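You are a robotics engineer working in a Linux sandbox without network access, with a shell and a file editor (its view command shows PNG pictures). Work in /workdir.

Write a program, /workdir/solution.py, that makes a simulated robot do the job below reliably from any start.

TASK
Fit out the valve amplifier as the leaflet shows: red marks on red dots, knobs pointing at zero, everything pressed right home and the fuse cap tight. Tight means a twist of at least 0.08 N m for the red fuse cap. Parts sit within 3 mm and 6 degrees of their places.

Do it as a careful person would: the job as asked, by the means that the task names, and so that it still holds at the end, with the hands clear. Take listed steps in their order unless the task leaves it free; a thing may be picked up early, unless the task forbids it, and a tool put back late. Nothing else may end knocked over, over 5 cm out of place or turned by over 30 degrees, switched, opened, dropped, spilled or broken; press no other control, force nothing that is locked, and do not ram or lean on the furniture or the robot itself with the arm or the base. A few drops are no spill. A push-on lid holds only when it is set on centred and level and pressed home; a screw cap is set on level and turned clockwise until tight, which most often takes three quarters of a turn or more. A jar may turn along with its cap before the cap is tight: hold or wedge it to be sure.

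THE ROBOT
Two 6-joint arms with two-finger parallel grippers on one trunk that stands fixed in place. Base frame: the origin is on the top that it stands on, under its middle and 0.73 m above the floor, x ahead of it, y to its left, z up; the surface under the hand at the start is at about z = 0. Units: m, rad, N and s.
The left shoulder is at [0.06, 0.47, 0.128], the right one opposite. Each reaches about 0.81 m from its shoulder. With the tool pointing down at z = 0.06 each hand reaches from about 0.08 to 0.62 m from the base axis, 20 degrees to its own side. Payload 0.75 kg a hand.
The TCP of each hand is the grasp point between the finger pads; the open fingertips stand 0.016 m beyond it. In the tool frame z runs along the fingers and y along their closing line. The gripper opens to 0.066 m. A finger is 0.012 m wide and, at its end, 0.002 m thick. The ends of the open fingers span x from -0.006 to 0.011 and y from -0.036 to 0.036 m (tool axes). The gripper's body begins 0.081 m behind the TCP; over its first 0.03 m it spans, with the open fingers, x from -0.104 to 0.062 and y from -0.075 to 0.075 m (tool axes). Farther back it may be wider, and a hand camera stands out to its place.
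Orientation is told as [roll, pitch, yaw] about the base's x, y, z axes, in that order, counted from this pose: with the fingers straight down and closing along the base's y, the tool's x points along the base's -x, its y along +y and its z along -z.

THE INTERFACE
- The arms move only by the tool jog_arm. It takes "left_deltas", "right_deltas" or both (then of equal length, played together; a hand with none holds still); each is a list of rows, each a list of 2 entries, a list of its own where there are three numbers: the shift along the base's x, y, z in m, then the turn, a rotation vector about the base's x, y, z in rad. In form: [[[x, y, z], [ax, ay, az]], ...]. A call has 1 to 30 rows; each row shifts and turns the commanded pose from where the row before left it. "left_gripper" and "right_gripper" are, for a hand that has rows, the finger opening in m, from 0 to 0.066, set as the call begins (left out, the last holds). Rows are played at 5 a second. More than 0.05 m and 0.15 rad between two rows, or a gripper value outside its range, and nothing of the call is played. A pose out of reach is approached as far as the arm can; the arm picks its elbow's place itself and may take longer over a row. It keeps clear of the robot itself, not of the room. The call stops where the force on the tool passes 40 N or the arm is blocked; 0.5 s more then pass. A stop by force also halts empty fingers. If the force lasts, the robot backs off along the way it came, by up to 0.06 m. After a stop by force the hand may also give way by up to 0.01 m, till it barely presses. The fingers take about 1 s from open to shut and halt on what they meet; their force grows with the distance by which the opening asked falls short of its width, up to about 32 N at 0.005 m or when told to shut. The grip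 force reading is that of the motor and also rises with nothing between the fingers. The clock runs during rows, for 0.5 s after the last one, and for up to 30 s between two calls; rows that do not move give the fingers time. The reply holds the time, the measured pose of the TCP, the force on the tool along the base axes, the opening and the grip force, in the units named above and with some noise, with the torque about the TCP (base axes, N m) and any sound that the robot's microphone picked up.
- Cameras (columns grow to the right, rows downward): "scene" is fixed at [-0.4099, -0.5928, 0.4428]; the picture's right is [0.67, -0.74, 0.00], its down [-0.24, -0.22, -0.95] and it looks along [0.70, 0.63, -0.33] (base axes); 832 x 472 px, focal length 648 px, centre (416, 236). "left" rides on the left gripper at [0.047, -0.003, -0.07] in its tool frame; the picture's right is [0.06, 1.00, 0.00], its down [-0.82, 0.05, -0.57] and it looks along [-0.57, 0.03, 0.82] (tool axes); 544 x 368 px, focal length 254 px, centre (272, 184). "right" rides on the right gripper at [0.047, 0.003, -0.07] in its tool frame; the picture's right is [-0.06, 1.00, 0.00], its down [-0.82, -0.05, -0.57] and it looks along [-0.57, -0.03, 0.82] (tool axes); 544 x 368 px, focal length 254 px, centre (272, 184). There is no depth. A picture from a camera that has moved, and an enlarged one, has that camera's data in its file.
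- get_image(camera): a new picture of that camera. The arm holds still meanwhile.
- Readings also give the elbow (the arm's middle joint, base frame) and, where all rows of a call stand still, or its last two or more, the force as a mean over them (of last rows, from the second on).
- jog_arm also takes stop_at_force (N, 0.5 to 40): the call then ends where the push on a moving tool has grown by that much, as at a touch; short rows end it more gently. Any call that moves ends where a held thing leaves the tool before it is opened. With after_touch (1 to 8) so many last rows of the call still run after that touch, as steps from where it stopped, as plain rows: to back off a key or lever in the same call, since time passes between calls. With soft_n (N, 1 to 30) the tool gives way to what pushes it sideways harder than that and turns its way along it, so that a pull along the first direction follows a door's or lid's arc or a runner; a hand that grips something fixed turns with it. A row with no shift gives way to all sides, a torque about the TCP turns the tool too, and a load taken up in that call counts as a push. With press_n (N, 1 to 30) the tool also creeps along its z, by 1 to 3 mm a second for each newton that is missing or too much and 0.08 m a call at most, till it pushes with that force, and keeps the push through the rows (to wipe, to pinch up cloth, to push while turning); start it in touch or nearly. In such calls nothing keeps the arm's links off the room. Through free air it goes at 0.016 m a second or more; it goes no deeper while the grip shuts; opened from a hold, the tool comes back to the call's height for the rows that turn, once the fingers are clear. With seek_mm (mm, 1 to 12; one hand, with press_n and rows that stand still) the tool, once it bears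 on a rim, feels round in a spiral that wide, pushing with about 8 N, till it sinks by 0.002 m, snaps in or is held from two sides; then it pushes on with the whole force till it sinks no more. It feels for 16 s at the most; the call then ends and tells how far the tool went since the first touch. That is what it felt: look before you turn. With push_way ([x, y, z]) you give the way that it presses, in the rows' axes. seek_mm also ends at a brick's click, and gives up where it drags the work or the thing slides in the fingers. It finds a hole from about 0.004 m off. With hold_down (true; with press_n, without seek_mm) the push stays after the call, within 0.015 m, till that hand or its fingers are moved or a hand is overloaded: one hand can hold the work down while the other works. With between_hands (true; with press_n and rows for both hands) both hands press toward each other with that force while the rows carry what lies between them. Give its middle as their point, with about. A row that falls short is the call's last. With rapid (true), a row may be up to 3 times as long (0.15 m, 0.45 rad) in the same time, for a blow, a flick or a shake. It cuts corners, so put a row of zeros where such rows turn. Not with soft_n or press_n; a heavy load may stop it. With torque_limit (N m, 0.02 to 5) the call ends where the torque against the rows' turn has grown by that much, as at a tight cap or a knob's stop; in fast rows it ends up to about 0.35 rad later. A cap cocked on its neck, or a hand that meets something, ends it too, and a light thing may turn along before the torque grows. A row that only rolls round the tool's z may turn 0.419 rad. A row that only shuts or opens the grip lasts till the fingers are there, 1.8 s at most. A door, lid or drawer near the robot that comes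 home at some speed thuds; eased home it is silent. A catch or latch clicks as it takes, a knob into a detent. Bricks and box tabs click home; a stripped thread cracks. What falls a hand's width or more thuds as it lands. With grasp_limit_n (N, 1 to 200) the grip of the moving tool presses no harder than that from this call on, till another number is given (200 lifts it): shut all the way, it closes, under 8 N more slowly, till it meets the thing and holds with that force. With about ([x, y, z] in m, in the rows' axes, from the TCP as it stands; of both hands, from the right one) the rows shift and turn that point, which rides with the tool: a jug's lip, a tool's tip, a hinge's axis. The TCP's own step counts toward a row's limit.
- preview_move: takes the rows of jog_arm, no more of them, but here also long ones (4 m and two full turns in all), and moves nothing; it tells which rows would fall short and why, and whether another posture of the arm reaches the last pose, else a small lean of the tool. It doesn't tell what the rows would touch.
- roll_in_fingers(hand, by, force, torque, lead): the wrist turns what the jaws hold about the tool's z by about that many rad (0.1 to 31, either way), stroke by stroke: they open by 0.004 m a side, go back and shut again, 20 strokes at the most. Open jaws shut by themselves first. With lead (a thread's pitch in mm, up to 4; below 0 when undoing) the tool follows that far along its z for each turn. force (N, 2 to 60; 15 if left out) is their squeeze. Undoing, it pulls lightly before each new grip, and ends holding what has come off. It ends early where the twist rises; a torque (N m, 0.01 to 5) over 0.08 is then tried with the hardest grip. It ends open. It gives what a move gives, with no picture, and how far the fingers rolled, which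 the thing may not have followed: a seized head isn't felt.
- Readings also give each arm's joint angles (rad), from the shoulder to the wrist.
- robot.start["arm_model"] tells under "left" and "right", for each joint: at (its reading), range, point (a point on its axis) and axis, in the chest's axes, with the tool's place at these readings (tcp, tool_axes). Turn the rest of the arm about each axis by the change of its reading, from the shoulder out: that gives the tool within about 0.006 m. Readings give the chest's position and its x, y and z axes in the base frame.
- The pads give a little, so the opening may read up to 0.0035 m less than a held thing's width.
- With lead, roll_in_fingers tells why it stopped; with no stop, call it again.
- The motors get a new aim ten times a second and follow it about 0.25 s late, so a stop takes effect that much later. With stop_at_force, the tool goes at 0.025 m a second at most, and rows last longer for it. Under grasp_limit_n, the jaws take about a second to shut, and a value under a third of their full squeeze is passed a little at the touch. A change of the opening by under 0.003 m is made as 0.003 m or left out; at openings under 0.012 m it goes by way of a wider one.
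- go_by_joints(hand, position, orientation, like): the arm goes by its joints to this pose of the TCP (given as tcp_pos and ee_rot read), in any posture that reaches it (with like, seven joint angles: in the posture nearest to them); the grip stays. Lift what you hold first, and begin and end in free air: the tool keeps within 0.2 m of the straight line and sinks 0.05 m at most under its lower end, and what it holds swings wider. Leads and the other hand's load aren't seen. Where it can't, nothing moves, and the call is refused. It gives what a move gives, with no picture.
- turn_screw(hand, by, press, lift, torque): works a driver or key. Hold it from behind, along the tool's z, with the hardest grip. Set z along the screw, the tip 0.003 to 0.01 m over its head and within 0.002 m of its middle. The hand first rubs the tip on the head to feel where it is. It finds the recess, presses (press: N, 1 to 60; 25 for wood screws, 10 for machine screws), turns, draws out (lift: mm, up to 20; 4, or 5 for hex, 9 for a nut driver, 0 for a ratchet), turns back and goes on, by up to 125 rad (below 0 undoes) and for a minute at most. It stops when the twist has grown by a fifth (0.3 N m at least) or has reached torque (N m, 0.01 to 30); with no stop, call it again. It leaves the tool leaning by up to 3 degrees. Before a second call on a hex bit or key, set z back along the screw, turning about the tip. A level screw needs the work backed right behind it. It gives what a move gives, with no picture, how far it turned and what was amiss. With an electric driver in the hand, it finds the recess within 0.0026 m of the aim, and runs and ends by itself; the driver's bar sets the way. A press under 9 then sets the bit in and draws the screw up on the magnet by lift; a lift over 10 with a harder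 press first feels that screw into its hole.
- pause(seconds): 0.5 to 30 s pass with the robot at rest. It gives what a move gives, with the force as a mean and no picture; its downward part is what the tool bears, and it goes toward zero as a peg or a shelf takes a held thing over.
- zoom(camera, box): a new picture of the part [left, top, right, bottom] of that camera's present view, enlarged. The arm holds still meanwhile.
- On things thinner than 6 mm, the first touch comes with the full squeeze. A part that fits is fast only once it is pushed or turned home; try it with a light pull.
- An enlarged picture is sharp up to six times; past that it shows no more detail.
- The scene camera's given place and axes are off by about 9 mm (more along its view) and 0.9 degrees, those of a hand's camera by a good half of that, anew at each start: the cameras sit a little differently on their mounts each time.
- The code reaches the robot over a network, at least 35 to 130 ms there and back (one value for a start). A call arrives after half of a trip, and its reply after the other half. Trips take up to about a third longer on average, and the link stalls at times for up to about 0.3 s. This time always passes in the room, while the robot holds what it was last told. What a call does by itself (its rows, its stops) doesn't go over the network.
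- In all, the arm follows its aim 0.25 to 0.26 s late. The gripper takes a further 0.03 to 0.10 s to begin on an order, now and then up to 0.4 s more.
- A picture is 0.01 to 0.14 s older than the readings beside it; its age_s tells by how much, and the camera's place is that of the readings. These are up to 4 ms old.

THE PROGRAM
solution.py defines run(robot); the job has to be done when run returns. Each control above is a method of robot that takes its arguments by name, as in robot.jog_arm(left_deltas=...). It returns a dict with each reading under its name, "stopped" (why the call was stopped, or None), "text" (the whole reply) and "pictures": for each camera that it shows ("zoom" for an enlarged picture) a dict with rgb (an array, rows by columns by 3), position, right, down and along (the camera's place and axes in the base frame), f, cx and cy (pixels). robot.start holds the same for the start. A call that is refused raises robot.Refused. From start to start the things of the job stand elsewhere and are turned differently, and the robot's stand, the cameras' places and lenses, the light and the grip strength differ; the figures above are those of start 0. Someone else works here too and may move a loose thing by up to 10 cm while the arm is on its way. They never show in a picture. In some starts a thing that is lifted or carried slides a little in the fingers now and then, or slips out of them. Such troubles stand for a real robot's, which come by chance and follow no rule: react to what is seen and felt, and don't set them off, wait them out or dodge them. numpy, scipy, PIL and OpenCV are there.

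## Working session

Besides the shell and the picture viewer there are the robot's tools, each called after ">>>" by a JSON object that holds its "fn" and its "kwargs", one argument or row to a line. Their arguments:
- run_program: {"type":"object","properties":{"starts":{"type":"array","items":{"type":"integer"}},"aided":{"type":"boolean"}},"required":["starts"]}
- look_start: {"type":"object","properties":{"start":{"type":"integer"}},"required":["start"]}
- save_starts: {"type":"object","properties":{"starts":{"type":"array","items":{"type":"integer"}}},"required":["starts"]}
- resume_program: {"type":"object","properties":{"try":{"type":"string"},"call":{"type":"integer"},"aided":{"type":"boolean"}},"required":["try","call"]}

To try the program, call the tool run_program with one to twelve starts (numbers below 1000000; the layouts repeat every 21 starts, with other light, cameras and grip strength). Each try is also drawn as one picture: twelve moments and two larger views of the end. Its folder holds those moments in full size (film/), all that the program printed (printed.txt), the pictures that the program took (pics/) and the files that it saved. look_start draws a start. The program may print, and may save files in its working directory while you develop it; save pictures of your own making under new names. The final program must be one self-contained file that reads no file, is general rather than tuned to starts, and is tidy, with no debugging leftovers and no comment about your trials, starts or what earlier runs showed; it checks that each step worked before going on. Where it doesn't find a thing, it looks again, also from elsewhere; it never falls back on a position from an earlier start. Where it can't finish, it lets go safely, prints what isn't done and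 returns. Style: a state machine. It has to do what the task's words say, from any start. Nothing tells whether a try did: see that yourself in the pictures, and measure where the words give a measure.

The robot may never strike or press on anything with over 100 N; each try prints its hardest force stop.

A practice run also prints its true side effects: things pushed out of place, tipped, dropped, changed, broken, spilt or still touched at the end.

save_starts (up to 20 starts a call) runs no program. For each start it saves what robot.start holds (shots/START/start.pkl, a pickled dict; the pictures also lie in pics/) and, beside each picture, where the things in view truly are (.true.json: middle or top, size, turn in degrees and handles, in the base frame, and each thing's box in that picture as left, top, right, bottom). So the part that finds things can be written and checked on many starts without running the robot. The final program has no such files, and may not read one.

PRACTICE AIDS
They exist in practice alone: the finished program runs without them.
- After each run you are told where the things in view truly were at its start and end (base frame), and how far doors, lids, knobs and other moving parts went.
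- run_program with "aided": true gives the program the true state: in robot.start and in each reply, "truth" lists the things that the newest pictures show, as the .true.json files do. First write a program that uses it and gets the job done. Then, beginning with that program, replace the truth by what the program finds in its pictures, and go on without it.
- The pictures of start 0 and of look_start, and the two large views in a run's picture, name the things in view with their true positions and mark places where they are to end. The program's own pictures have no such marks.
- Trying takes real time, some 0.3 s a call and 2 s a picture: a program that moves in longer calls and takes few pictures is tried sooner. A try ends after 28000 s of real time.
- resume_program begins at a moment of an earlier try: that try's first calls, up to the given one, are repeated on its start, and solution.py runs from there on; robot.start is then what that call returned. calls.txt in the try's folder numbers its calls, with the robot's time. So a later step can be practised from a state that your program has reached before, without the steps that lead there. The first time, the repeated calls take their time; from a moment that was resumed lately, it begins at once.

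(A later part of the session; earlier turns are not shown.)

```bash
cd /workdir && cat src/54_shapes.py src/56_fitting.py src/58_things.py
```

```text
# ------------------------------------------------------------------------------------------------
# What the things look like. Each is a set of convex pieces, sizes in mm. A part's frame has z up
# and its mark toward -y, and its origin in the face that it sits on when it is home.
# ------------------------------------------------------------------------------------------------

# How a piece differs from what is round it, as weights of log R, G and B; None: in any way.
LOOKS = {"dark": (0.0, -0.5, -0.5), "bright": (0.4, 0.4, 0.2), "red": (0.7, -0.7, 0.0),
         "blue": (-0.7, 0.0, 0.7), "wood": (1.0, 0.0, -1.0), "cream": (1.1, 1.1, -1.7), "any": None}


class Piece:
    """A solid piece hides all behind it, a glass one only the solid pieces, a flat one nothing."""

    def __init__(self, corners, look, weight=1.0, make="solid"):
        self.corners, self.look, self.weight, self.make = MM * np.array(corners, float), look, weight, make
        if make != "flat":
            self.faces = np.unique(ConvexHull(self.corners).equations.round(6), axis=0)

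    def hides(self, eye, points):
        """Whether the piece lies between the eye and each of the points."""
        start = self.faces[:, :3] @ eye + self.faces[:, 3] + 0.15 * MM
        slope = (points - eye) @ self.faces[:, :3].T
        share = -start / np.where(slope == 0, 1e-12, slope)
        return np.where(slope < 0, share, 0).max(1) < np.where(slope >= 0, share, 1).min(1).clip(max=1)


def lathe(profile, x=0.0, y=0.0, sides=32):
    """The corners of a round piece; the profile lists heights and radii."""
    return [[x + r * np.cos(a), y + r * np.sin(a), z] for z, r in profile for a in circle(sides)]


def brick(xs, ys, zs):
    return list(itertools.product(xs, ys, zs))


def bar(start, end, radius):
    solid = rod(start, end, radius)
    return moved(solid.pose, lathe([(-solid.half[2], radius), (solid.half[2], radius)], sides=12))


def pins(places, depth=16, radius=1.55):
    return [Piece(lathe([(-depth, 0.5), (2.5 - depth, radius), (0, radius)], *place / MM, sides=12), "bright", 0.7)
            for place in places]


def red_rib(radius, bottom, top):
    return Piece(brick((-2, 2), (-radius - 0.6, -radius + 0.2), (bottom, top)), "red", 3.0)


def mica(height):
    return Piece(lathe([(height - 0.35, 11), (height + 0.35, 11)]), "bright", 0.7, make="flat")


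def glass(profile):
    return Piece(lathe(profile), "any", 0.4, "glass")


@dataclass(eq=False)
class Shape:
    """The body looks the same all round its z axis, if there are marks; the marks tell its turn."""
    body: list
    marks: list = field(default_factory=list)

    @property
    def pieces(self):
        return self.body + self.marks

    @property
    def corners(self):
        return np.vstack([piece.corners for piece in self.pieces])

    @property
    def middle(self):
        return (self.corners.min(0) + self.corners.max(0)) / 2


def knob_shape(radius):
    return Shape([Piece(lathe([(0, radius + 1.7), (2.5, radius + 1.7)]), "cream"),
                  Piece(lathe([(2.5, radius), (17.8, radius), (19, radius - 1.2)]), "cream", 0.7),
                  Piece(lathe([(19, radius - 1.2)]), "bright", make="flat")],
                 [Piece(brick((-0.8, 0.8), (-radius + 0.5, -1), (19, 19.15)), "dark", 3.0),
                  Piece(brick((-0.8, 0.8), (-radius - 0.3, -radius), (3, 18)), "dark", 2.0)])


def guard_shape():
    feet = [(-77, -28), (77, -28), (77, 28), (-77, 28)]
    return Shape([Piece(bar((*foot, 0), (*foot, 104.5), 3.5), "dark") for foot in feet]
                 + [Piece(bar((*a, z), (*b, z), 1.8), "dark", 0.5) for a, b in zip(feet, feet[1:] + feet[:1])
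                    for z in (26, 52, 78)]
                 + [Piece(brick((-81, 81), (-31.5, 31.5), (104.5, 106.5)), "dark"),
                    Piece(brick((-24, 24), (-6, 6), (118, 132)), "wood", 3.0)]
                 + [Piece(brick((x - 3, x + 3), (-23, 23), (106.5,)), "bright", 0.5, make="flat")
                    for x in np.arange(-5.5, 6) * 11.85]
                 + pins(MM * np.array(feet), 11, 2.0))


VALVE_BASE = Piece(lathe([(0, 14.4), (0.8, 15.2), (20, 15.2)]), "dark", 1.5)
SMALL_VALVE_SHAPE = Shape([VALVE_BASE, glass([(20, 13.4), (24, 14), (62, 14), (69, 11), (73, 3)]), mica(31.5), mica(54)],
                          [red_rib(15.2, 2, 14), *pins(VALVE_PINS)])
LARGE_VALVE_SHAPE = Shape([VALVE_BASE, glass([(20, 13.5), (48, 18.8), (55, 19.4), (64, 16.8), (72, 13.3)]),
                           glass([(72, 13.3), (81, 12.5), (88, 8), (91, 2)]), mica(30), mica(72)],
                          [red_rib(15.2, 2, 14), *pins(VALVE_PINS)])
CAPACITOR_SHAPE = Shape([Piece(lathe([(0, 14.6), (0.8, 15.4), (14, 15.4)]), "dark"),
                         Piece(lathe([(14, 16.8), (60, 16.8), (62, 15)]), "blue")],
                        [red_rib(15.4, 1, 13), *pins(CAPACITOR_PINS)])
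FUSE_SHAPE = Shape([Piece(lathe([(0, 3.15), (32, 3.15)], sides=16), "any")])
CAP_SHAPE = Shape([Piece(lathe([(0, 10.8), (20.5, 10.8), (22, 9.5)]), "red")])
LARGE_KNOB_SHAPE, SMALL_KNOB_SHAPE, GUARD_SHAPE = knob_shape(15.8), knob_shape(10.8), guard_shape()

BLOCK_TOP, FUSE_BLOCK_TOP = 21 * MM, 16 * MM
BLOCK_HOLES = MM * np.array([[x, y, 21] for x in (-33, 33) for y in (-33, 33)])
VALVE_BLOCK_SHAPE = Shape([Piece(brick((-62, 62), (-62, 62), (0, 21)), "wood")]
                          + [Piece(lathe([(21, 12)], x, y), "dark", make="flat") for x, y, _ in BLOCK_HOLES / MM])
FUSE_BLOCK_SHAPE = Shape([Piece(brick((-20, 20), (-20, 20), (0, 16)), "wood"),
                          Piece(brick((-20, 20), (-20, 20), (16,)), "bright", make="flat")])
HOLDER_SHAPE = Shape([Piece(lathe([(0, 10), (5, 10)]), "dark"), Piece(lathe([(5, 6.5), (11, 6.5)]), "any")])
LEAFLET_SHAPE = Shape([Piece([[x, y, z] for x in (-210, 210) for y, z in ((-96, 2), (96, 265))], "bright", make="flat")])
# ------------------------------------------------------------------------------------------------
# Fitting a shape's outlines to the edges in pictures
# ------------------------------------------------------------------------------------------------

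CLEAR_EDGE = 0.12


@dataclass
class Outline:
    """Points on the outlines of pieces: in the room, in the picture, and their outward normals."""
    points: np.ndarray
    pixels: np.ndarray
    normals: np.ndarray
    owners: np.ndarray


def outline(view, pieces, pose, spacing, hiders=None, floor=-1.0):
    """The outlines that the view can show of the pieces, but for what lies below the floor."""
    camera = inverse(pose) @ view.pose
    points, normals, owners = [], [], []
    for index, piece in enumerate(pieces):
        pixels = view.project(piece.corners, camera)
        ring = cv2.convexHull(pixels.astype(np.float32), returnPoints=False).ravel()
        ring = np.append(ring, ring[0])
        depth = np.maximum((piece.corners[ring] - place(camera)) @ camera[:3, 2], 0.02)
        sides = np.diff(pixels[ring], axis=0)
        run = np.concatenate([[0], np.cumsum(length(sides) * (depth[1:] + depth[:-1]) / 2 / view.focal + 1e-9)])
        count = max(4, int(run[-1] / spacing))
        marks = (np.arange(count) + 0.5) * run[-1] / count
        side = np.searchsorted(run, marks) - 1
        share = ((marks - run[side]) / (run[side + 1] - run[side]))[:, None]
        points.append(piece.corners[ring[side]] * (1 - share) + piece.corners[ring[side + 1]] * share)
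        normals.append(unit(sides[side][:, ::-1] * [1, -1]))
        owners.append(np.full(count, index))
    points, normals, owners = np.vstack(points), np.vstack(normals), np.concatenate(owners)
    placed = moved(pose, points)
    pixels = view.project(placed)
    seen = view.shows(pixels) & (placed[:, 2] > floor)
    solid = np.array([piece.make == "solid" for piece in pieces])[owners]
    for piece in pieces if hiders is None else hiders:
        exposed = seen & solid if piece.make == "glass" else seen
        if piece.make != "flat" and exposed.any():
            seen[exposed] = ~piece.hides(place(camera), points[exposed])
    return Outline(placed[seen], pixels[seen], normals[seen], owners[seen])


def contrast(pieces, owners, drops):
    """How well the changes of log colour from inside to outside (n x ... x 3) suit each piece's look."""
    weights = np.float32([LOOKS[piece.look] or (0, 0, 0) for piece in pieces])[owners]
    weights = weights.reshape(len(owners), *[1] * (drops.ndim - 2), 3)
    return np.where(weights.any(-1), (drops * weights).sum(-1), length(drops) * 0.7)


def edge_candidates(view, pieces, line, reach):
    """For each outline point the strongest few edges across it: their distances (m) and strengths."""
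    scale = view.focal / np.maximum((line.points - place(view.pose)) @ view.pose[:3, 2], 0.02)
    step = max(0.7, np.median(scale) * reach / 14)
    count = int(np.median(scale) * reach / step) + 4
    steps = np.arange(-count, count + 1) * step
    across = line.pixels[:, None] + steps[:, None] * line.normals[:, None]
    along = line.normals[:, None, ::-1] * [-1, 1] * np.maximum(1, 0.4 * MM * scale)[:, None, None]
    profile = sum(sample(view.logs(step * 0.7), across + k * along) for k in (-1, 0, 1)) / 3
    drops = (profile[:, :-4] + 2 * profile[:, 1:-3] - 2 * profile[:, 3:-1] - profile[:, 4:]) / 3
    response = contrast(pieces, line.owners, drops) * view.shows_well(across[:, 2:-2])
    before, at, after = response[:, :-2], response[:, 1:-1], response[:, 2:]
    strength = np.where((at > before) & (at >= after) & (at > 0), at ** 2 / (at ** 2 + CLEAR_EDGE ** 2), 0)
    offsets = (steps[3:-3] + peak_offset(before, at, after) * step) / scale[:, None]
    best = np.argsort(-strength, 1)[:, :5]
    return np.take_along_axis(offsets, best, 1), np.take_along_axis(strength, best, 1), scale


@dataclass
class Fit:
    """A fitted pose; support tells for each piece what share of its outline lay on edges."""
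    pose: np.ndarray
    score: float = 0.0
    support: np.ndarray = None
    amount: np.ndarray = None


def fit_outlines(views, pieces, pose, frame, doubt, reaches, floor=-1.0, start=None):
    """Fits the pieces to the views' edges.

    The pose is what is expected, within doubt (six numbers, in the frame); the search begins at
    start, or there, and reaches less far in each round.
    """
    x = np.zeros(6) if start is None else numbers(inverse(frame) @ start @ inverse(pose) @ frame)
    weights = np.array([piece.weight for piece in pieces])
    spacing = max(1.2 * MM, length(np.ptp(np.vstack([piece.corners for piece in pieces]), axis=0)) / 60)
    for reach in reaches:
        current = frame @ motion(x)
        rows = []
        for view in views:
            line = outline(view, pieces, current @ inverse(frame) @ pose, spacing, floor=floor)
            if len(line.owners) >= 4:
                offsets, strengths, scale = edge_candidates(view, pieces, line, reach)
                local = moved(inverse(current), line.points)
                nudged = [view.project(moved(frame @ motion(x + 1e-5 * nudge), local)) for nudge in np.eye(6)]
                slopes = np.einsum("knd,nd->nk", nudged - line.pixels, line.normals) / 1e-5 / scale[:, None]
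                rows.append((offsets, strengths, slopes, line.owners, np.maximum(0.2 * MM, 0.6 / scale)))
        if not rows:
            return Fit(pose, 0.0, np.zeros(len(pieces)), np.zeros(len(pieces)))
        offsets, strengths, slopes, owners, noise = map(np.concatenate, zip(*rows))
        change = np.zeros(6)
        for share in np.geomspace(1 / 2, 1 / 6, 8):
            blur = np.maximum(noise, reach * share)
            belief = strengths * np.exp(-0.5 * ((offsets - (slopes @ change)[:, None]) / blur[:, None]) ** 2)
            total = belief.sum(1) + 1e-9
            trust = 0.3 * weights[owners] * total / (total + 0.15) / blur ** 2
            normal = slopes.T @ (slopes * trust[:, None]) + np.diag(1 / np.square(doubt))
            change = np.linalg.solve(normal, slopes.T @ (trust * (belief * offsets).sum(1) / total)
                                     - x / np.square(doubt))
        x = x + change
    misses = (offsets - (slopes @ change)[:, None]) / (1.6 * noise[:, None])
    hits = (strengths * np.exp(-0.5 * misses ** 2)).max(1)
    amount = np.bincount(owners, minlength=len(pieces)) * spacing
    support = np.bincount(owners, hits, len(pieces)) * spacing / (amount + 1e-9)
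    score = (support * amount) @ weights / (amount @ weights)
    return Fit(frame @ motion(x) @ inverse(frame) @ pose, score, support, amount)


def scan_outline(view, pieces, poses, shifts, cell, hiders=None, floor=-1.0, spacing=None):
    """How strongly edges support each pose moved by each shift: poses by shifts, in metres of outline."""
    weights = np.array([piece.weight for piece in pieces])
    spacing = spacing or 1.5 * cell
    scale = view.focal / length(place(poses[0]) - place(view.pose))
    step = max(1.0, 0.7 * cell * scale)
    logs = view.logs(0.6 * step)
    scores = np.zeros((len(poses), len(shifts)))
    for index, pose in enumerate(poses):
        line = outline(view, pieces, pose, spacing, hiders, floor)
        if len(line.owners):
            pixels = view.project(line.points[:, None] + shifts)
            normals = step * line.normals[:, None]
            drop = contrast(pieces, line.owners, sample(logs, pixels - normals) - sample(logs, pixels + normals))
            gain = drop * np.abs(drop) / (drop ** 2 + CLEAR_EDGE ** 2) * view.shows_well(pixels)
            scores[index] = spacing * weights[line.owners] @ (np.maximum(gain, -0.3) - 0.15)
    return scores


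def best_turn(views, shape, pose, floor=-1.0, turns=circle(72)):
    """The pose turned about its own z so that the marks fit best."""
    poses = pose @ turn("z", turns)
    scores = sum(scan_outline(view, shape.marks, poses, np.zeros((1, 3)), 0.8 * MM, shape.pieces, floor)[:, 0]
                 for view in views)
    return poses[scores.argmax()]
# ------------------------------------------------------------------------------------------------
# The kinds of things, how they rest and how they are held
# ------------------------------------------------------------------------------------------------

@dataclass
class Stance:
    """A way to rest: the pose over the point of the table under the middle, and the turns that look unlike."""
    pose: np.ndarray
    turns: np.ndarray
    floor: float = -1.0


def stance(shape, leaning=0.0, turns=(0.0,), lowest=0.0, floor=-1.0):
    pose = turn("x", leaning * DEG) @ shift(-shape.middle * UP)
    return Stance(shift(UP * (lowest - moved(pose, shape.corners)[:, 2].min())) @ pose, np.array(turns), floor)


@dataclass
class Hold:
    """A grip across the z axis, in mm: its height, how far the TCP stands back, the thing's width."""
    height: float
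    back: float
    width: float
    azimuths: np.ndarray = field(default_factory=lambda: circle(24))
    cost: float = 0.0


@dataclass(eq=False)
class Kind:
    """Depth is the way from a part's first touch till it is home, and push the force it may take."""
    name: str
    shape: Shape
    solids: list
    stances: list
    holds: list = field(default_factory=list)
    depth: float = 0.0
    push: float = 0.0
    headroom: float = 0.03

    @property
    def balls(self):
        return np.vstack([solid.balls() for solid in self.solids])


def plug_in(name, shape, radius, top, leaning, holds):
    return Kind(name, shape, [cylinder(radius, 0, top), cylinder(0.011, -0.016, 0)],
                [stance(shape, lowest=BLOCK_TOP - 16 * MM, floor=BLOCK_TOP - 0.5 * MM), stance(shape, leaning, circle(36))],
                holds, depth=16 * MM, push=33.0)


def knob(name, shape, radius):
    return Kind(name, shape, [cylinder(radius * MM, 0, 0.019)], [stance(shape)],
                [Hold(12, 7, 2 * radius), Hold(13, 10, 2 * radius, cost=0.2)], depth=10 * MM, push=33.0)


SMALL_VALVE = plug_in("small valve", SMALL_VALVE_SHAPE, 0.015, 0.073, 91,
                      [Hold(36, 0, 28), Hold(36, 6, 28, cost=0.1), Hold(52, 0, 28, cost=0.2)])
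LARGE_VALVE = plug_in("large valve", LARGE_VALVE_SHAPE, 0.0194, 0.091, 86,
                      [Hold(54, 0, 38.8), Hold(54, 5, 38.8, cost=0.1)])
CAPACITOR = plug_in("capacitor", CAPACITOR_SHAPE, 0.0168, 0.062, 90,
                    [Hold(32, 0, 33.6), Hold(32, 5, 33.6, cost=0.1), Hold(46, 0, 33.6, cost=0.2)])
FUSE = Kind("fuse", FUSE_SHAPE, [cylinder(3.2 * MM, 0, 0.032)],
            [stance(FUSE_SHAPE, lowest=5 * MM, floor=FUSE_BLOCK_TOP), stance(FUSE_SHAPE, 90, circle(36)[:18])],
            [Hold(27, 11, 6.3)], depth=18 * MM, push=6.0)
CAP = Kind("fuse cap", CAP_SHAPE, [cylinder(0.011, 0, 0.022)], [stance(CAP_SHAPE)],
           [Hold(14, 6, 21.6)], depth=6 * MM, push=6.0)
LARGE_KNOB, SMALL_KNOB = knob("large knob", LARGE_KNOB_SHAPE, 15.8), knob("small knob", SMALL_KNOB_SHAPE, 10.8)
GUARD = Kind("guard", GUARD_SHAPE, [box([-0.081, -0.032, -0.011], [0.081, 0.032, 0.1065]),
                                    box([-0.024, -0.006, 0.1065], [0.024, 0.006, 0.132])],
             [stance(GUARD_SHAPE, 0, circle(48)[:24]), stance(GUARD_SHAPE, 90, circle(48))],
             [Hold(125, 4, 12, circle(2)), Hold(125, 5, 48, circle(2) + np.pi / 2, cost=0.5)],
             depth=11 * MM, push=33.0, headroom=0.1)
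VALVE_BLOCK = Kind("valve block", VALVE_BLOCK_SHAPE, [box([-0.062, -0.062, 0], [0.062, 0.062, BLOCK_TOP])],
                   [stance(VALVE_BLOCK_SHAPE, 0, circle(48)[:12])])
FUSE_BLOCK = Kind("fuse block", FUSE_BLOCK_SHAPE, [box([-0.02, -0.02, 0], [0.02, 0.02, FUSE_BLOCK_TOP])],
                  [stance(FUSE_BLOCK_SHAPE, 0, circle(32)[:8])])
LEAFLET = Kind("leaflet", LEAFLET_SHAPE,
               [box([-0.215, -0.1, -0.01], [0.215, 0.1, 0.012]),
                box([-0.215, 0, -0.2], [0.215, 0.332, 0.005]).at(shift([0, -0.096, 0]) @ turn("x", 54 * DEG))],
               [stance(LEAFLET_SHAPE, 0, DEG * np.arange(-110, -69, 2.0), 2 * MM)])
CAMERA_ON_TOOL = np.array([0.047, 0.0, -0.07])
PLUG_INS = SMALL_VALVE, LARGE_VALVE, CAPACITOR


@dataclass(eq=False)
class Thing:
    """A thing in the room. It has a home, in the chassis frame, once it is fitted."""
    kind: Kind
    pose: np.ndarray
    home: np.ndarray = None

    @property
    def middle(self):
        return place(self.pose, self.kind.shape.middle)

    @property
    def solids(self):
        return [solid.at(self.pose) for solid in self.kind.solids]

    @property
    def bodies(self):
        """The corners of each piece that can hide something."""
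        return [moved(self.pose, piece.corners) for piece in self.kind.shape.body]


@dataclass
class Step:
    """A part and its place in the chassis frame; the turns are those that will do there."""
    kind: Kind
    home: np.ndarray
    turns: np.ndarray = field(default_factory=lambda: np.zeros(1))

    @property
    def homes(self):
        return self.home @ turn("z", self.turns)


STEPS = [Step(SMALL_VALVE, shift([*VALVE_SOCKETS[0], SOCKET_TOP])),
         Step(SMALL_VALVE, shift([*VALVE_SOCKETS[1], SOCKET_TOP])),
         Step(LARGE_VALVE, shift([*VALVE_SOCKETS[2], SOCKET_TOP])),
         Step(CAPACITOR, shift([*CAPACITOR_SOCKET, SOCKET_TOP])),
         Step(FUSE, shift([*FUSE_HOLDER, PLATE - 7 * MM]), circle(24)),
         Step(CAP, shift([*FUSE_HOLDER, PLATE + 5 * MM]), circle(24)),
         Step(LARGE_KNOB, shift([*SHAFTS[0], PLATE + 2 * MM])),
         Step(SMALL_KNOB, shift([*SHAFTS[1], PLATE + 2 * MM])),
         Step(GUARD, shift([*JACKS.mean(0), PLATE + MM]), circle(2))]


@dataclass
class Grip:
    """The tool's pose in a thing's frame, the thing's width there, and the height of the grip on its axis."""
    pose: np.ndarray
    width: float
    height: float
    cost: float = 0.0

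    @property
    def gap(self):
        return min(self.width + 0.024, WIDE_OPEN)


def grips_for(thing):
    """The grips that close level on the thing as it rests and keep the hand clear of it.

    A grip costs more if it leans, or if the hand's camera would see a valve only from its end.
    """
    upward = np.arctan2(thing.pose[2, 1], thing.pose[2, 0]) if thing.kind is not GUARD else 0.0
    grips = []
    for hold in thing.kind.holds:
        azimuth, tilt = grid(hold.azimuths + upward, DEG * np.arange(-75, 76, 7.5))
        poses = shift(UP * hold.height * MM) @ pointing(azimuth, tilt, 0) @ shift(-UP * hold.back * MM)
        costs = hold.cost + 0.6 * (tilt / (45 * DEG)) ** 2
        if thing.kind in PLUG_INS:
            costs += 1.5 * np.maximum(1 - length(place(poses, CAMERA_ON_TOOL)[:, :2]) / 0.06, 0)
        batch = [Grip(pose, hold.width * MM, hold.height * MM, cost) for pose, cost in zip(poses, costs)]
        room = clearance(*placed_balls(poses, gripper_balls(batch[0].gap)), thing.kind.solids)
        level = np.abs((thing.pose @ poses)[:, 2, 1]) < 0.08
        grips += itertools.compress(batch, level & (room > 2 * MM))
    return grips
```

```bash
cd /workdir && cat src/60_looking.py src/62_examining.py src/70_cell.py src/74_planning.py
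```

```text
# ------------------------------------------------------------------------------------------------
# Where to look from, and finding out how the arms and cameras truly sit
# ------------------------------------------------------------------------------------------------

# Things are looked at this far above the picture's middle, where the fingers are not in the way.
SIGHT_LINE = turn("x", 23 * DEG)
UNCALIBRATED, CALIBRATED = (0.03, 0.08), (1.5 * MM, 0.005)


def vantages(arm, target, distances, tilts, azimuths=circle(12), rolls=circle(12)):
    """Postures in reach that look at the target, with the distance, tilt and azimuth of each."""
    distance, tilt, azimuth, roll = grid(distances, tilts, azimuths, rolls)
    cameras = (shift(target) @ pointing(azimuth, tilt, roll) @ shift(-distance[:, None] * UP)
               @ inverse(SIGHT_LINE))
    joints = arm.solve(cameras @ inverse(arm.mount), margin=0.06)
    good = np.isfinite(joints[:, 0])
    return joints[good], distance[good], tilt[good], azimuth[good]


def in_sight(arm, joints, points):
    """For each posture, which points show in the picture beside the open fingers."""
    local = moved(inverse(tool_pose(arm.side, joints) @ arm.mount), points)
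    across, down = np.moveaxis(local[..., :2] / np.maximum(local[..., 2:], 1e-3), -1, 0)
    inside = (np.abs(across) < 0.98) & (np.abs(down) < 0.67)
    return inside & ((down < -0.24) | (np.abs(across - 0.04) < 0.26 + 0.3 * np.maximum(down, 0)))


def calibrate(arms, sightings, chassis):
    """Fits the joints' offsets and the cameras' mounts to sightings of the chassis.

    A sighting is a view and the camera's pose in the chassis frame. The chassis lies flat on the
    table and stays put from one sighting to the next, but for a jump when someone moves it.
    Returns how far each sighting disagrees, in mm.
    """
    mounts = [arm.given_mount for arm in arms]
    owners = np.array([arms.index(view.arm) for view, _ in sightings])
    motors = np.array([view.motors for view, _ in sightings])
    seen = inverse(np.array([camera for _, camera in sightings])) @ shift(UP * PLATE)
    level = shift(UP * PLATE)
    weights = np.array([1, 1, 1, 0.25, 0.25, 0.25]) / MM
    spread = np.tile([0.05, 0.02, 0.02, 0.06, 0.04, 0.06, 0.004, 0.004, 0.008, 0.012, 0.012, 0.012], len(arms))

    def plates(x):
        poses = np.empty_like(seen)
        for index, (arm, own) in enumerate(zip(arms, x.reshape(-1, 12))):
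            mine = owners == index
            poses[mine] = tool_pose(arm.side, motors[mine] + own[:6]) @ mounts[index] @ motion(own[6:]) @ seen[mine]
        return inverse(chassis @ level) @ poses

    def misses(x, scale):
        errors = numbers(plates(x)) * weights
        groups = [errors[:, 2:5]] + [(errors[step:] - errors[:-step])[:, [0, 1, 5]] / 2 for step in (1, 2, 3)]
        softened = [group / (1 + (group ** 2).sum(1, keepdims=True) / scale ** 2) ** 0.45 for group in groups]
        return np.concatenate([group.ravel() / 0.4 for group in softened] + [x / spread])

    x = np.zeros(12 * len(arms))
    for scale in (30, 8, 3, 1.5):
        x = least_squares(misses, x, x_scale=spread, args=(scale,), method="lm").x
    for arm, mount, own in zip(arms, mounts, x.reshape(-1, 12)):
        arm.offsets, arm.mount = own[:6], mount @ motion(own[6:])
    return length((numbers(plates(x)) * weights)[:, 2:5])


def flattened(pose):
    return on_table(pose[0, 3], pose[1, 3], heading(pose))
# ------------------------------------------------------------------------------------------------
# Fitting things at rest and things in a hand
# ------------------------------------------------------------------------------------------------

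GOOD_FIT = 0.3


def upright(pose):
    return lean(pose) < 45 * DEG


def floor_under(thing):
    """The height below which a thing that stands in a block is hidden."""
    return thing.kind.stances[0].floor if upright(thing.pose) else -1.0


def fit_resting(views, thing, reaches, slack=0.01, marks=False):
    """Fits a thing that rests as before, up to about the slack from where it was."""
    shape = thing.kind.shape
    if upright(thing.pose):
        frame, tumble = on_table(*thing.middle[:2], heading(thing.pose), thing.middle[2]), (0.01, 0.01)
    else:
        frame = on_table(*thing.middle[:2], np.arctan2(thing.pose[1, 2], thing.pose[0, 2]), thing.middle[2])
        tumble = (0.15 if marks else 0.005, 0.015)
    spin = 0.2 if marks or not upright(thing.pose) or len(thing.kind.stances[0].turns) > 1 else 1e-4
    return fit_outlines(views, shape.pieces if marks else shape.body, thing.pose, frame,
                        [slack, slack, 1.2 * MM, *tumble, spin], reaches, floor_under(thing))


def find_near(view, kind, point, radius, stances=None, cell=2 * MM):
    """The best fit of a thing of that kind, resting in any way, within the radius of the point."""
    steps = np.arange(-round(radius / cell), round(radius / cell) + 1) * cell
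    shifts = plane(steps, steps, 0.0).reshape(-1, 3)
    spacing = max(1.5 * cell, length(np.ptp(kind.shape.corners, axis=0)) / 30)
    fits = []
    for rest in stances or kind.stances:
        poses = on_table(point[0], point[1], rest.turns) @ rest.pose
        scores = scan_outline(view, kind.shape.body, poses, shifts, cell, floor=rest.floor, spacing=spacing)
        best_pose, best_shift = np.unravel_index(scores.argmax(), scores.shape)
        guess = Thing(kind, shift(shifts[best_shift]) @ poses[best_pose])
        fits.append(fit_resting([view], guess, (2.5 * cell, 3 * MM, 1.5 * MM)))
    return max(fits, key=lambda fit: fit.score)


def mark_shown(fit, shape):
    """Whether the fit found the mark that tells a part's turn."""
    index = len(shape.body)
    return fit.support[index] > 0.45 and fit.amount[index] > 0.012


def fit_held(views, thing, grip, reaches):
    """Fits a part that the fingers hold; it can slide and swing between the pads, and roll a little."""
    tool = thing.pose @ grip.pose
    centre, across = place(thing.pose, UP * grip.height), tool[:3, 1]
    frame = shift(centre)
    frame[:3, 2] = thing.pose[:3, 2]
    frame[:3, 0] = unit(np.cross(across, frame[:3, 2]))
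    frame[:3, 1] = np.cross(frame[:3, 2], frame[:3, 0])
    roll = 0.15 if thing.kind.shape.marks else 0.015
    return fit_outlines(views, thing.kind.shape.pieces, thing.pose, frame,
                        [4 * MM, 1.5 * MM, 5 * MM, 0.015, 0.1, roll], reaches)
# ------------------------------------------------------------------------------------------------
# The work cell: both arms and what is known about the things round them
# ------------------------------------------------------------------------------------------------

class Cell:
    def __init__(self, robot):
        self.link = Link(robot)
        self.arms = [Arm(self.link, name) for name in SIDES]
        self.chassis = None
        self.things = []
        self.unseen = [box([-0.1, -0.7, 0], [0.8, 0.7, 0.15]), box([0.52, -0.25, 0], [0.8, 0.36, 0.27])]

    def other(self, arm):
        return self.arms[1 - self.arms.index(arm)]

    def nearest(self, point):
        return min(self.arms, key=lambda arm: length(point - shoulder_of(arm.side)))

    def of_kind(self, kind):
        return [thing for thing in self.things if thing.kind is kind]

    def set_chassis(self, pose):
        self.chassis = pose
        for thing in self.things:
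            if thing.home is not None:
                thing.pose = pose @ thing.home

    def furniture(self, but=None):
        """The solids that stand on the table."""
        held = [arm.held for arm in self.arms]
        solids = [solid for thing in self.things if thing is not but and thing not in held for solid in thing.solids]
        if self.chassis is not None:
            solids += [solid.at(self.chassis) for solid in CHASSIS_SOLIDS]
        return [*solids, *ROBOT_BODY, *WORK_LIMITS, *self.unseen]

    def solids(self, arm):
        other = self.other(arm)
        carried = other.carried().solids if other.held else []
        return [TABLE, *self.furniture(), *arm_solids(other, other.joints), *carried]

    def go(self, arm, goal, gap=None, more=()):
        """Takes the arm through free space to the goal joints."""
        width = arm.gap if gap is None else max(gap, arm.gap)
        for path in itertools.islice(routes(arm, goal, [*self.solids(arm), *more], width, arm.load), 4):
            if arm.can_follow(path):
                return arm.follow(path, 0.7 if arm.held else 1.0, gap)
        arm.refused.append(goal)
        raise Setback(f"no free way for the {arm.name} arm")

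    def go_to_best(self, arm, postures, costs, more=(), margin=0.025):
        """Goes to the cheapest free posture that there is a way to; returns its index."""
        order = np.argsort(costs)
        gap = None if arm.held else WIDE_OPEN
        failures = 0
        for batch in np.array_split(order, len(order) // 60 + 1):
            room = arm_clearance(arm, postures[batch], [*self.solids(arm), *more], gap or arm.gap, arm.load)
            for index in batch[room > margin]:
                try:
                    self.go(arm, postures[index], gap)
                    return index
                except Setback:
                    failures += 1
                    if failures == 5 or arm.has_lost_hold():
                        raise
        raise Setback(f"no free posture for the {arm.name} arm")

    def park(self, arm):
        rest = np.array([0.15 * -arm.side, -0.6, 1.85, 0, 1.7, 0]) + arm.offsets
        if np.abs(arm.joints - rest)[:3].max() > 0.1:
            self.go(arm, rest)

    def sees(self, arm, joints, points, but=None, more=()):
        """For each posture, which of the points show in the picture with nothing in front of them."""
        eyes, which = np.unique(place(tool_pose(arm.side, joints) @ arm.mount).round(3), axis=0, return_inverse=True)
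        steps = np.geomspace(0.008, 0.2, 18)[:, None]
        rays = points[:, None] + unit(eyes[:, None] - points)[:, :, None] * steps
        clear = clearance(rays, np.zeros(len(steps)), [*self.furniture(but), *more]) > 0
        return clear[which.ravel()] & in_sight(arm, joints, points)

    def discover_chassis(self, arm):
        """Looks over the middle of the table, from one place after another, till the chassis shows."""
        for x, y in ((0.34, 0.0), (0.42, 0.05), (0.25, 0.0), (0.34, 0.15), (0.34, -0.15)):
            joints, _, tilt, _ = vantages(arm, [x, y, PLATE], [0.36], DEG * np.array([10, 20, 30]))
            area = plane(x + np.linspace(-0.15, 0.15, 5), y + np.linspace(-0.2, 0.2, 5), PLATE).reshape(-1, 3)
            self.go_to_best(arm, joints, 0.1 * travel(arm.joints, joints) + tilt - 3 * in_sight(arm, joints, area).mean(1))
            chassis, seen = search_chassis(arm.look(), UNCALIBRATED, (0.92, 1.0, 1.08))
            if len(seen) >= 12:
                return flattened(chassis)
        raise Setback("the chassis is nowhere to be seen")

    def sight_chassis(self, arm, wanted=9):
        """Sightings of the chassis from postures as unlike each other as can be."""
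        chassis = self.chassis if self.chassis is not None else self.discover_chassis(arm)
        joints, _, tilt, _ = vantages(arm, place(chassis, [-0.035, 0, PLATE]), [0.25, 0.31, 0.38],
                                      DEG * np.array([8, 20, 32, 42]), circle(16), circle(16))
        shown = in_sight(arm, joints, moved(chassis, SPOT_PLACES)).mean(1)
        sightings, visited = [], [arm.joints]
        for _ in range(2 * wanted):
            novelty = np.min([length((joints - other) * [3, 2, 2, 2, 2, 0.5]) for other in visited], 0)
            costs = 0.15 * travel(arm.joints, joints) - novelty + 6 * np.maximum(0.85 - shown, 0)
            visited.append(joints[self.go_to_best(arm, joints, costs)])
            view = arm.look(moved(chassis, SPOT_PLACES), 0.045)
            found, seen = search_chassis(view, UNCALIBRATED, (0.92, 1.0, 1.08))
            if len(seen) >= 20:
                sightings.append((view, inverse(found) @ view.pose))
                chassis = self.chassis = flattened(found)
            if len(sightings) == wanted:
                return sightings
        raise Setback(f"the {arm.name} camera saw the chassis too seldom")

    def calibrate(self):
        sightings = []
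        for arm in self.arms:
            self.park(self.other(arm))
            sightings += self.sight_chassis(arm)
        errors = calibrate(self.arms, sightings, self.chassis)
        view, camera = sightings[-1]
        self.chassis = flattened(tool_pose(view.arm.side, view.motors + view.arm.offsets) @ view.arm.mount @ inverse(camera))
        return sightings, errors

    def survey(self, arm):
        """Views that together cover the arm's half of the table."""
        cells = plane(np.arange(0.0, 0.58, 0.03), arm.side * np.arange(-0.06, 0.5, 0.03), 0.02).reshape(-1, 3)
        cells = cells[np.min([solid.distance(cells) for solid in ROBOT_BODY], 0) > 0]
        joints = np.vstack([vantages(arm, [x, arm.side * y, 0], [0.36], DEG * np.array([5, 18, 30]), circle(6))[0]
                            for x in (0.08, 0.2, 0.32, 0.44, 0.52) for y in (0.05, 0.2, 0.35)])
        sight = place(tool_pose(arm.side, joints) @ arm.mount)[:, None] - cells
        covers = in_sight(arm, joints, cells) & (unit(sight)[..., 2] > np.cos(42 * DEG))
        need, views = np.ones(len(cells)), []
        while (need == 1).mean() > 0.02 and len(views) < 8:
            index = self.go_to_best(arm, joints, 3 * travel(arm.joints, joints) - covers @ need)
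            views.append(arm.look())
            need[covers[index]] *= 0.15
        return views
# ------------------------------------------------------------------------------------------------
# Planning a part's way home. Where no one grip suits both ends, the part is set down on the way
# (a valve in the block, anything else on the table) and taken again, by either hand.
# ------------------------------------------------------------------------------------------------

STAND_OFF = 0.06
LEG_COST = 1.5


def hold_costs(cell, arm, thing, places, grips, rise):
    """How ill each grip suits the thing at each place: places by grips, infinite where it can't be done.

    The hand has to be able to come and go along its fingers, and to lift the thing by the rise.
    """
    at = places[:, None] @ np.array([grip.pose for grip in grips])
    costs = np.full(at.shape[:2], np.inf)
    rows, columns = np.nonzero(np.isfinite(arm.solve(at, 0.03)[..., 0]))
    at = at[rows, columns]
    joints = arm.solve(np.array([at, shift(UP * rise) @ at, at @ shift(-UP * STAND_OFF)]), 0.03)
    fine = np.ptp(joints, axis=0).max(-1) < 0.9
    gaps = np.array([grip.gap for grip in grips])[columns]
    for gap in np.unique(gaps):
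        some = fine & (gaps == gap)
        room = arm_clearance(arm, joints[:, some], cell.furniture(thing), gap).min(0)
        over_table = arm_clearance(arm, joints[0, some], [TABLE], gap)
        leeway = arm.leeway(joints[:, some]).min(0)
        awkward = np.maximum(1 - leeway / 0.25, 0) ** 2 + np.maximum(1 - room / 0.012, 0) * 1.5
        costs[rows[some], columns[some]] = np.where((room > 1.5 * MM) & (over_table > 0.5 * MM), awkward, np.inf)
    return costs + [grip.cost for grip in grips]


def fitting_costs(cell, arm, thing, step, grips):
    """As hold_costs, at the step's homes. It helps if the hand's own camera sees the red mark."""
    poses = np.array([grip.pose for grip in grips])
    costs = 0.5 * np.array([grip.cost for grip in grips])
    if thing.kind in PLUG_INS:
        costs += 0.25 * (1 + unit(place(poses, CAMERA_ON_TOOL)[:, :2])[:, 1])
    if thing.kind is CAP:
        costs += np.where(poses[:, 2, 2] > -np.cos(5 * DEG), np.inf, 0)
    rise = thing.kind.depth + thing.kind.headroom
    return costs + hold_costs(cell, arm, thing, cell.chassis @ step.homes, grips, rise)


def resting_places(cell, thing):
    """The poses in which the thing can be set down."""
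    others = [other.middle for other in cell.things if other is not thing and other.kind.holds]
    if thing.kind in PLUG_INS:
        holes = [hole for block in cell.of_kind(VALVE_BLOCK) for hole in moved(flattened(block.pose), BLOCK_HOLES)
                 if all(length((hole - middle)[:2]) > 0.03 for middle in others)]
        return np.array([shift(hole) @ turn("z", yaw) @ shift([0, -MM, 0]) for hole in holes for yaw in circle(24)])
    if thing.kind is FUSE:
        return np.array([block.pose @ shift(UP * 5 * MM) @ turn("z", yaw)
                         for block in cell.of_kind(FUSE_BLOCK) for yaw in circle(12)])
    x, y, yaw = grid(np.arange(0.11, 0.52, 0.03), np.arange(-0.33, 0.34, 0.03), circle(12))
    poses = on_table(x, y, yaw) @ thing.kind.stances[0].pose
    free = clearance(*placed_balls(poses, thing.kind.balls), cell.furniture(thing)) > 0.022
    chosen = np.flatnonzero(free)
    return poses[np.random.default_rng(0).permutation(chosen)[:400]]


def cheapest(grips, costs, count):
    return [grips[index] for index in np.argsort(costs)[:count] if np.isfinite(costs[index])]


class Plan:
    """The places where a part could be set down, and what it costs to get it home from each."""

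    def __init__(self, cell, thing, step):
        self.cell, self.thing, self.step = cell, thing, step
        self.rests = resting_places(cell, thing).reshape(-1, 4, 4)
        self.remaining = None

    def costs_from_rests(self):
        if self.remaining is None:
            grips = grips_for(Thing(self.thing.kind, np.eye(4)))
            tables, endings = [], []
            for arm in self.cell.arms:
                costs = fitting_costs(self.cell, arm, self.thing, self.step, grips).min(0)
                useful = cheapest(grips, costs, 30) + cheapest(grips, [grip.cost for grip in grips], 72)[::6]
                tables.append(hold_costs(self.cell, arm, self.thing, self.rests, useful, STAND_OFF))
                endings.append(fitting_costs(self.cell, arm, self.thing, self.step, useful).min(0))
            table, ending = np.hstack(tables), np.concatenate(endings)
            for _ in range(2):
                self.remaining = LEG_COST + (table + ending).min(1)
                ending = np.minimum(ending, (table + self.remaining[:, None]).min(0, initial=np.inf))
        return self.remaining

    def endings(self, arm, grips, by_way_of_rests):
        """For each grip, the cost of going on to each home, and then to each resting place."""
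        costs = fitting_costs(self.cell, arm, self.thing, self.step, grips)
        if not by_way_of_rests:
            return costs
        via = hold_costs(self.cell, arm, self.thing, self.rests, grips, STAND_OFF) + self.costs_from_rests()[:, None]
        return np.vstack([costs, via])

    def choose_grip(self):
        """The arm and the grip with which to take the part from where it rests."""
        grips, options = grips_for(self.thing), []
        for by_way_of_rests in (False, True):
            for arm in self.cell.arms:
                first = hold_costs(self.cell, arm, self.thing, self.thing.pose[None], grips, STAND_OFF)[0]
                order = np.argsort(first)[:min(np.isfinite(first).sum(), 60 if by_way_of_rests else len(grips))]
                if len(order):
                    total = first[order] + self.endings(arm, [grips[index] for index in order], by_way_of_rests).min(0)
                    options.append((total.min(), arm, grips[order[total.argmin()]]))
            cost, arm, grip = min(options, key=lambda option: option[0], default=(np.inf, None, None))
            if cost < LEG_COST + 0.3:
                break
        if not np.isfinite(cost):
            raise Setback(f"no hand can take the {self.thing.kind.name} from where it is")
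        trace("grip", cost=cost, arm=arm, grip=grip)
        return arm, grip

    def choose_place(self, arm):
        """Where the held part is to go: its home in the chassis frame and None, or None and a resting pose."""
        costs = self.endings(arm, [arm.grip], self.remaining is not None)[:, 0]
        if not np.isfinite(costs.min()):
            costs = self.endings(arm, [arm.grip], True)[:, 0]
        if not np.isfinite(costs.min()):
            raise Setback(f"there is no place for the {self.thing.kind.name} as it is held")
        index = costs.argmin() - len(self.step.turns)
        trace("place", cost=costs.min(), index=index)
        return (self.step.homes[index], None) if index < 0 else (None, self.rests[index])
```

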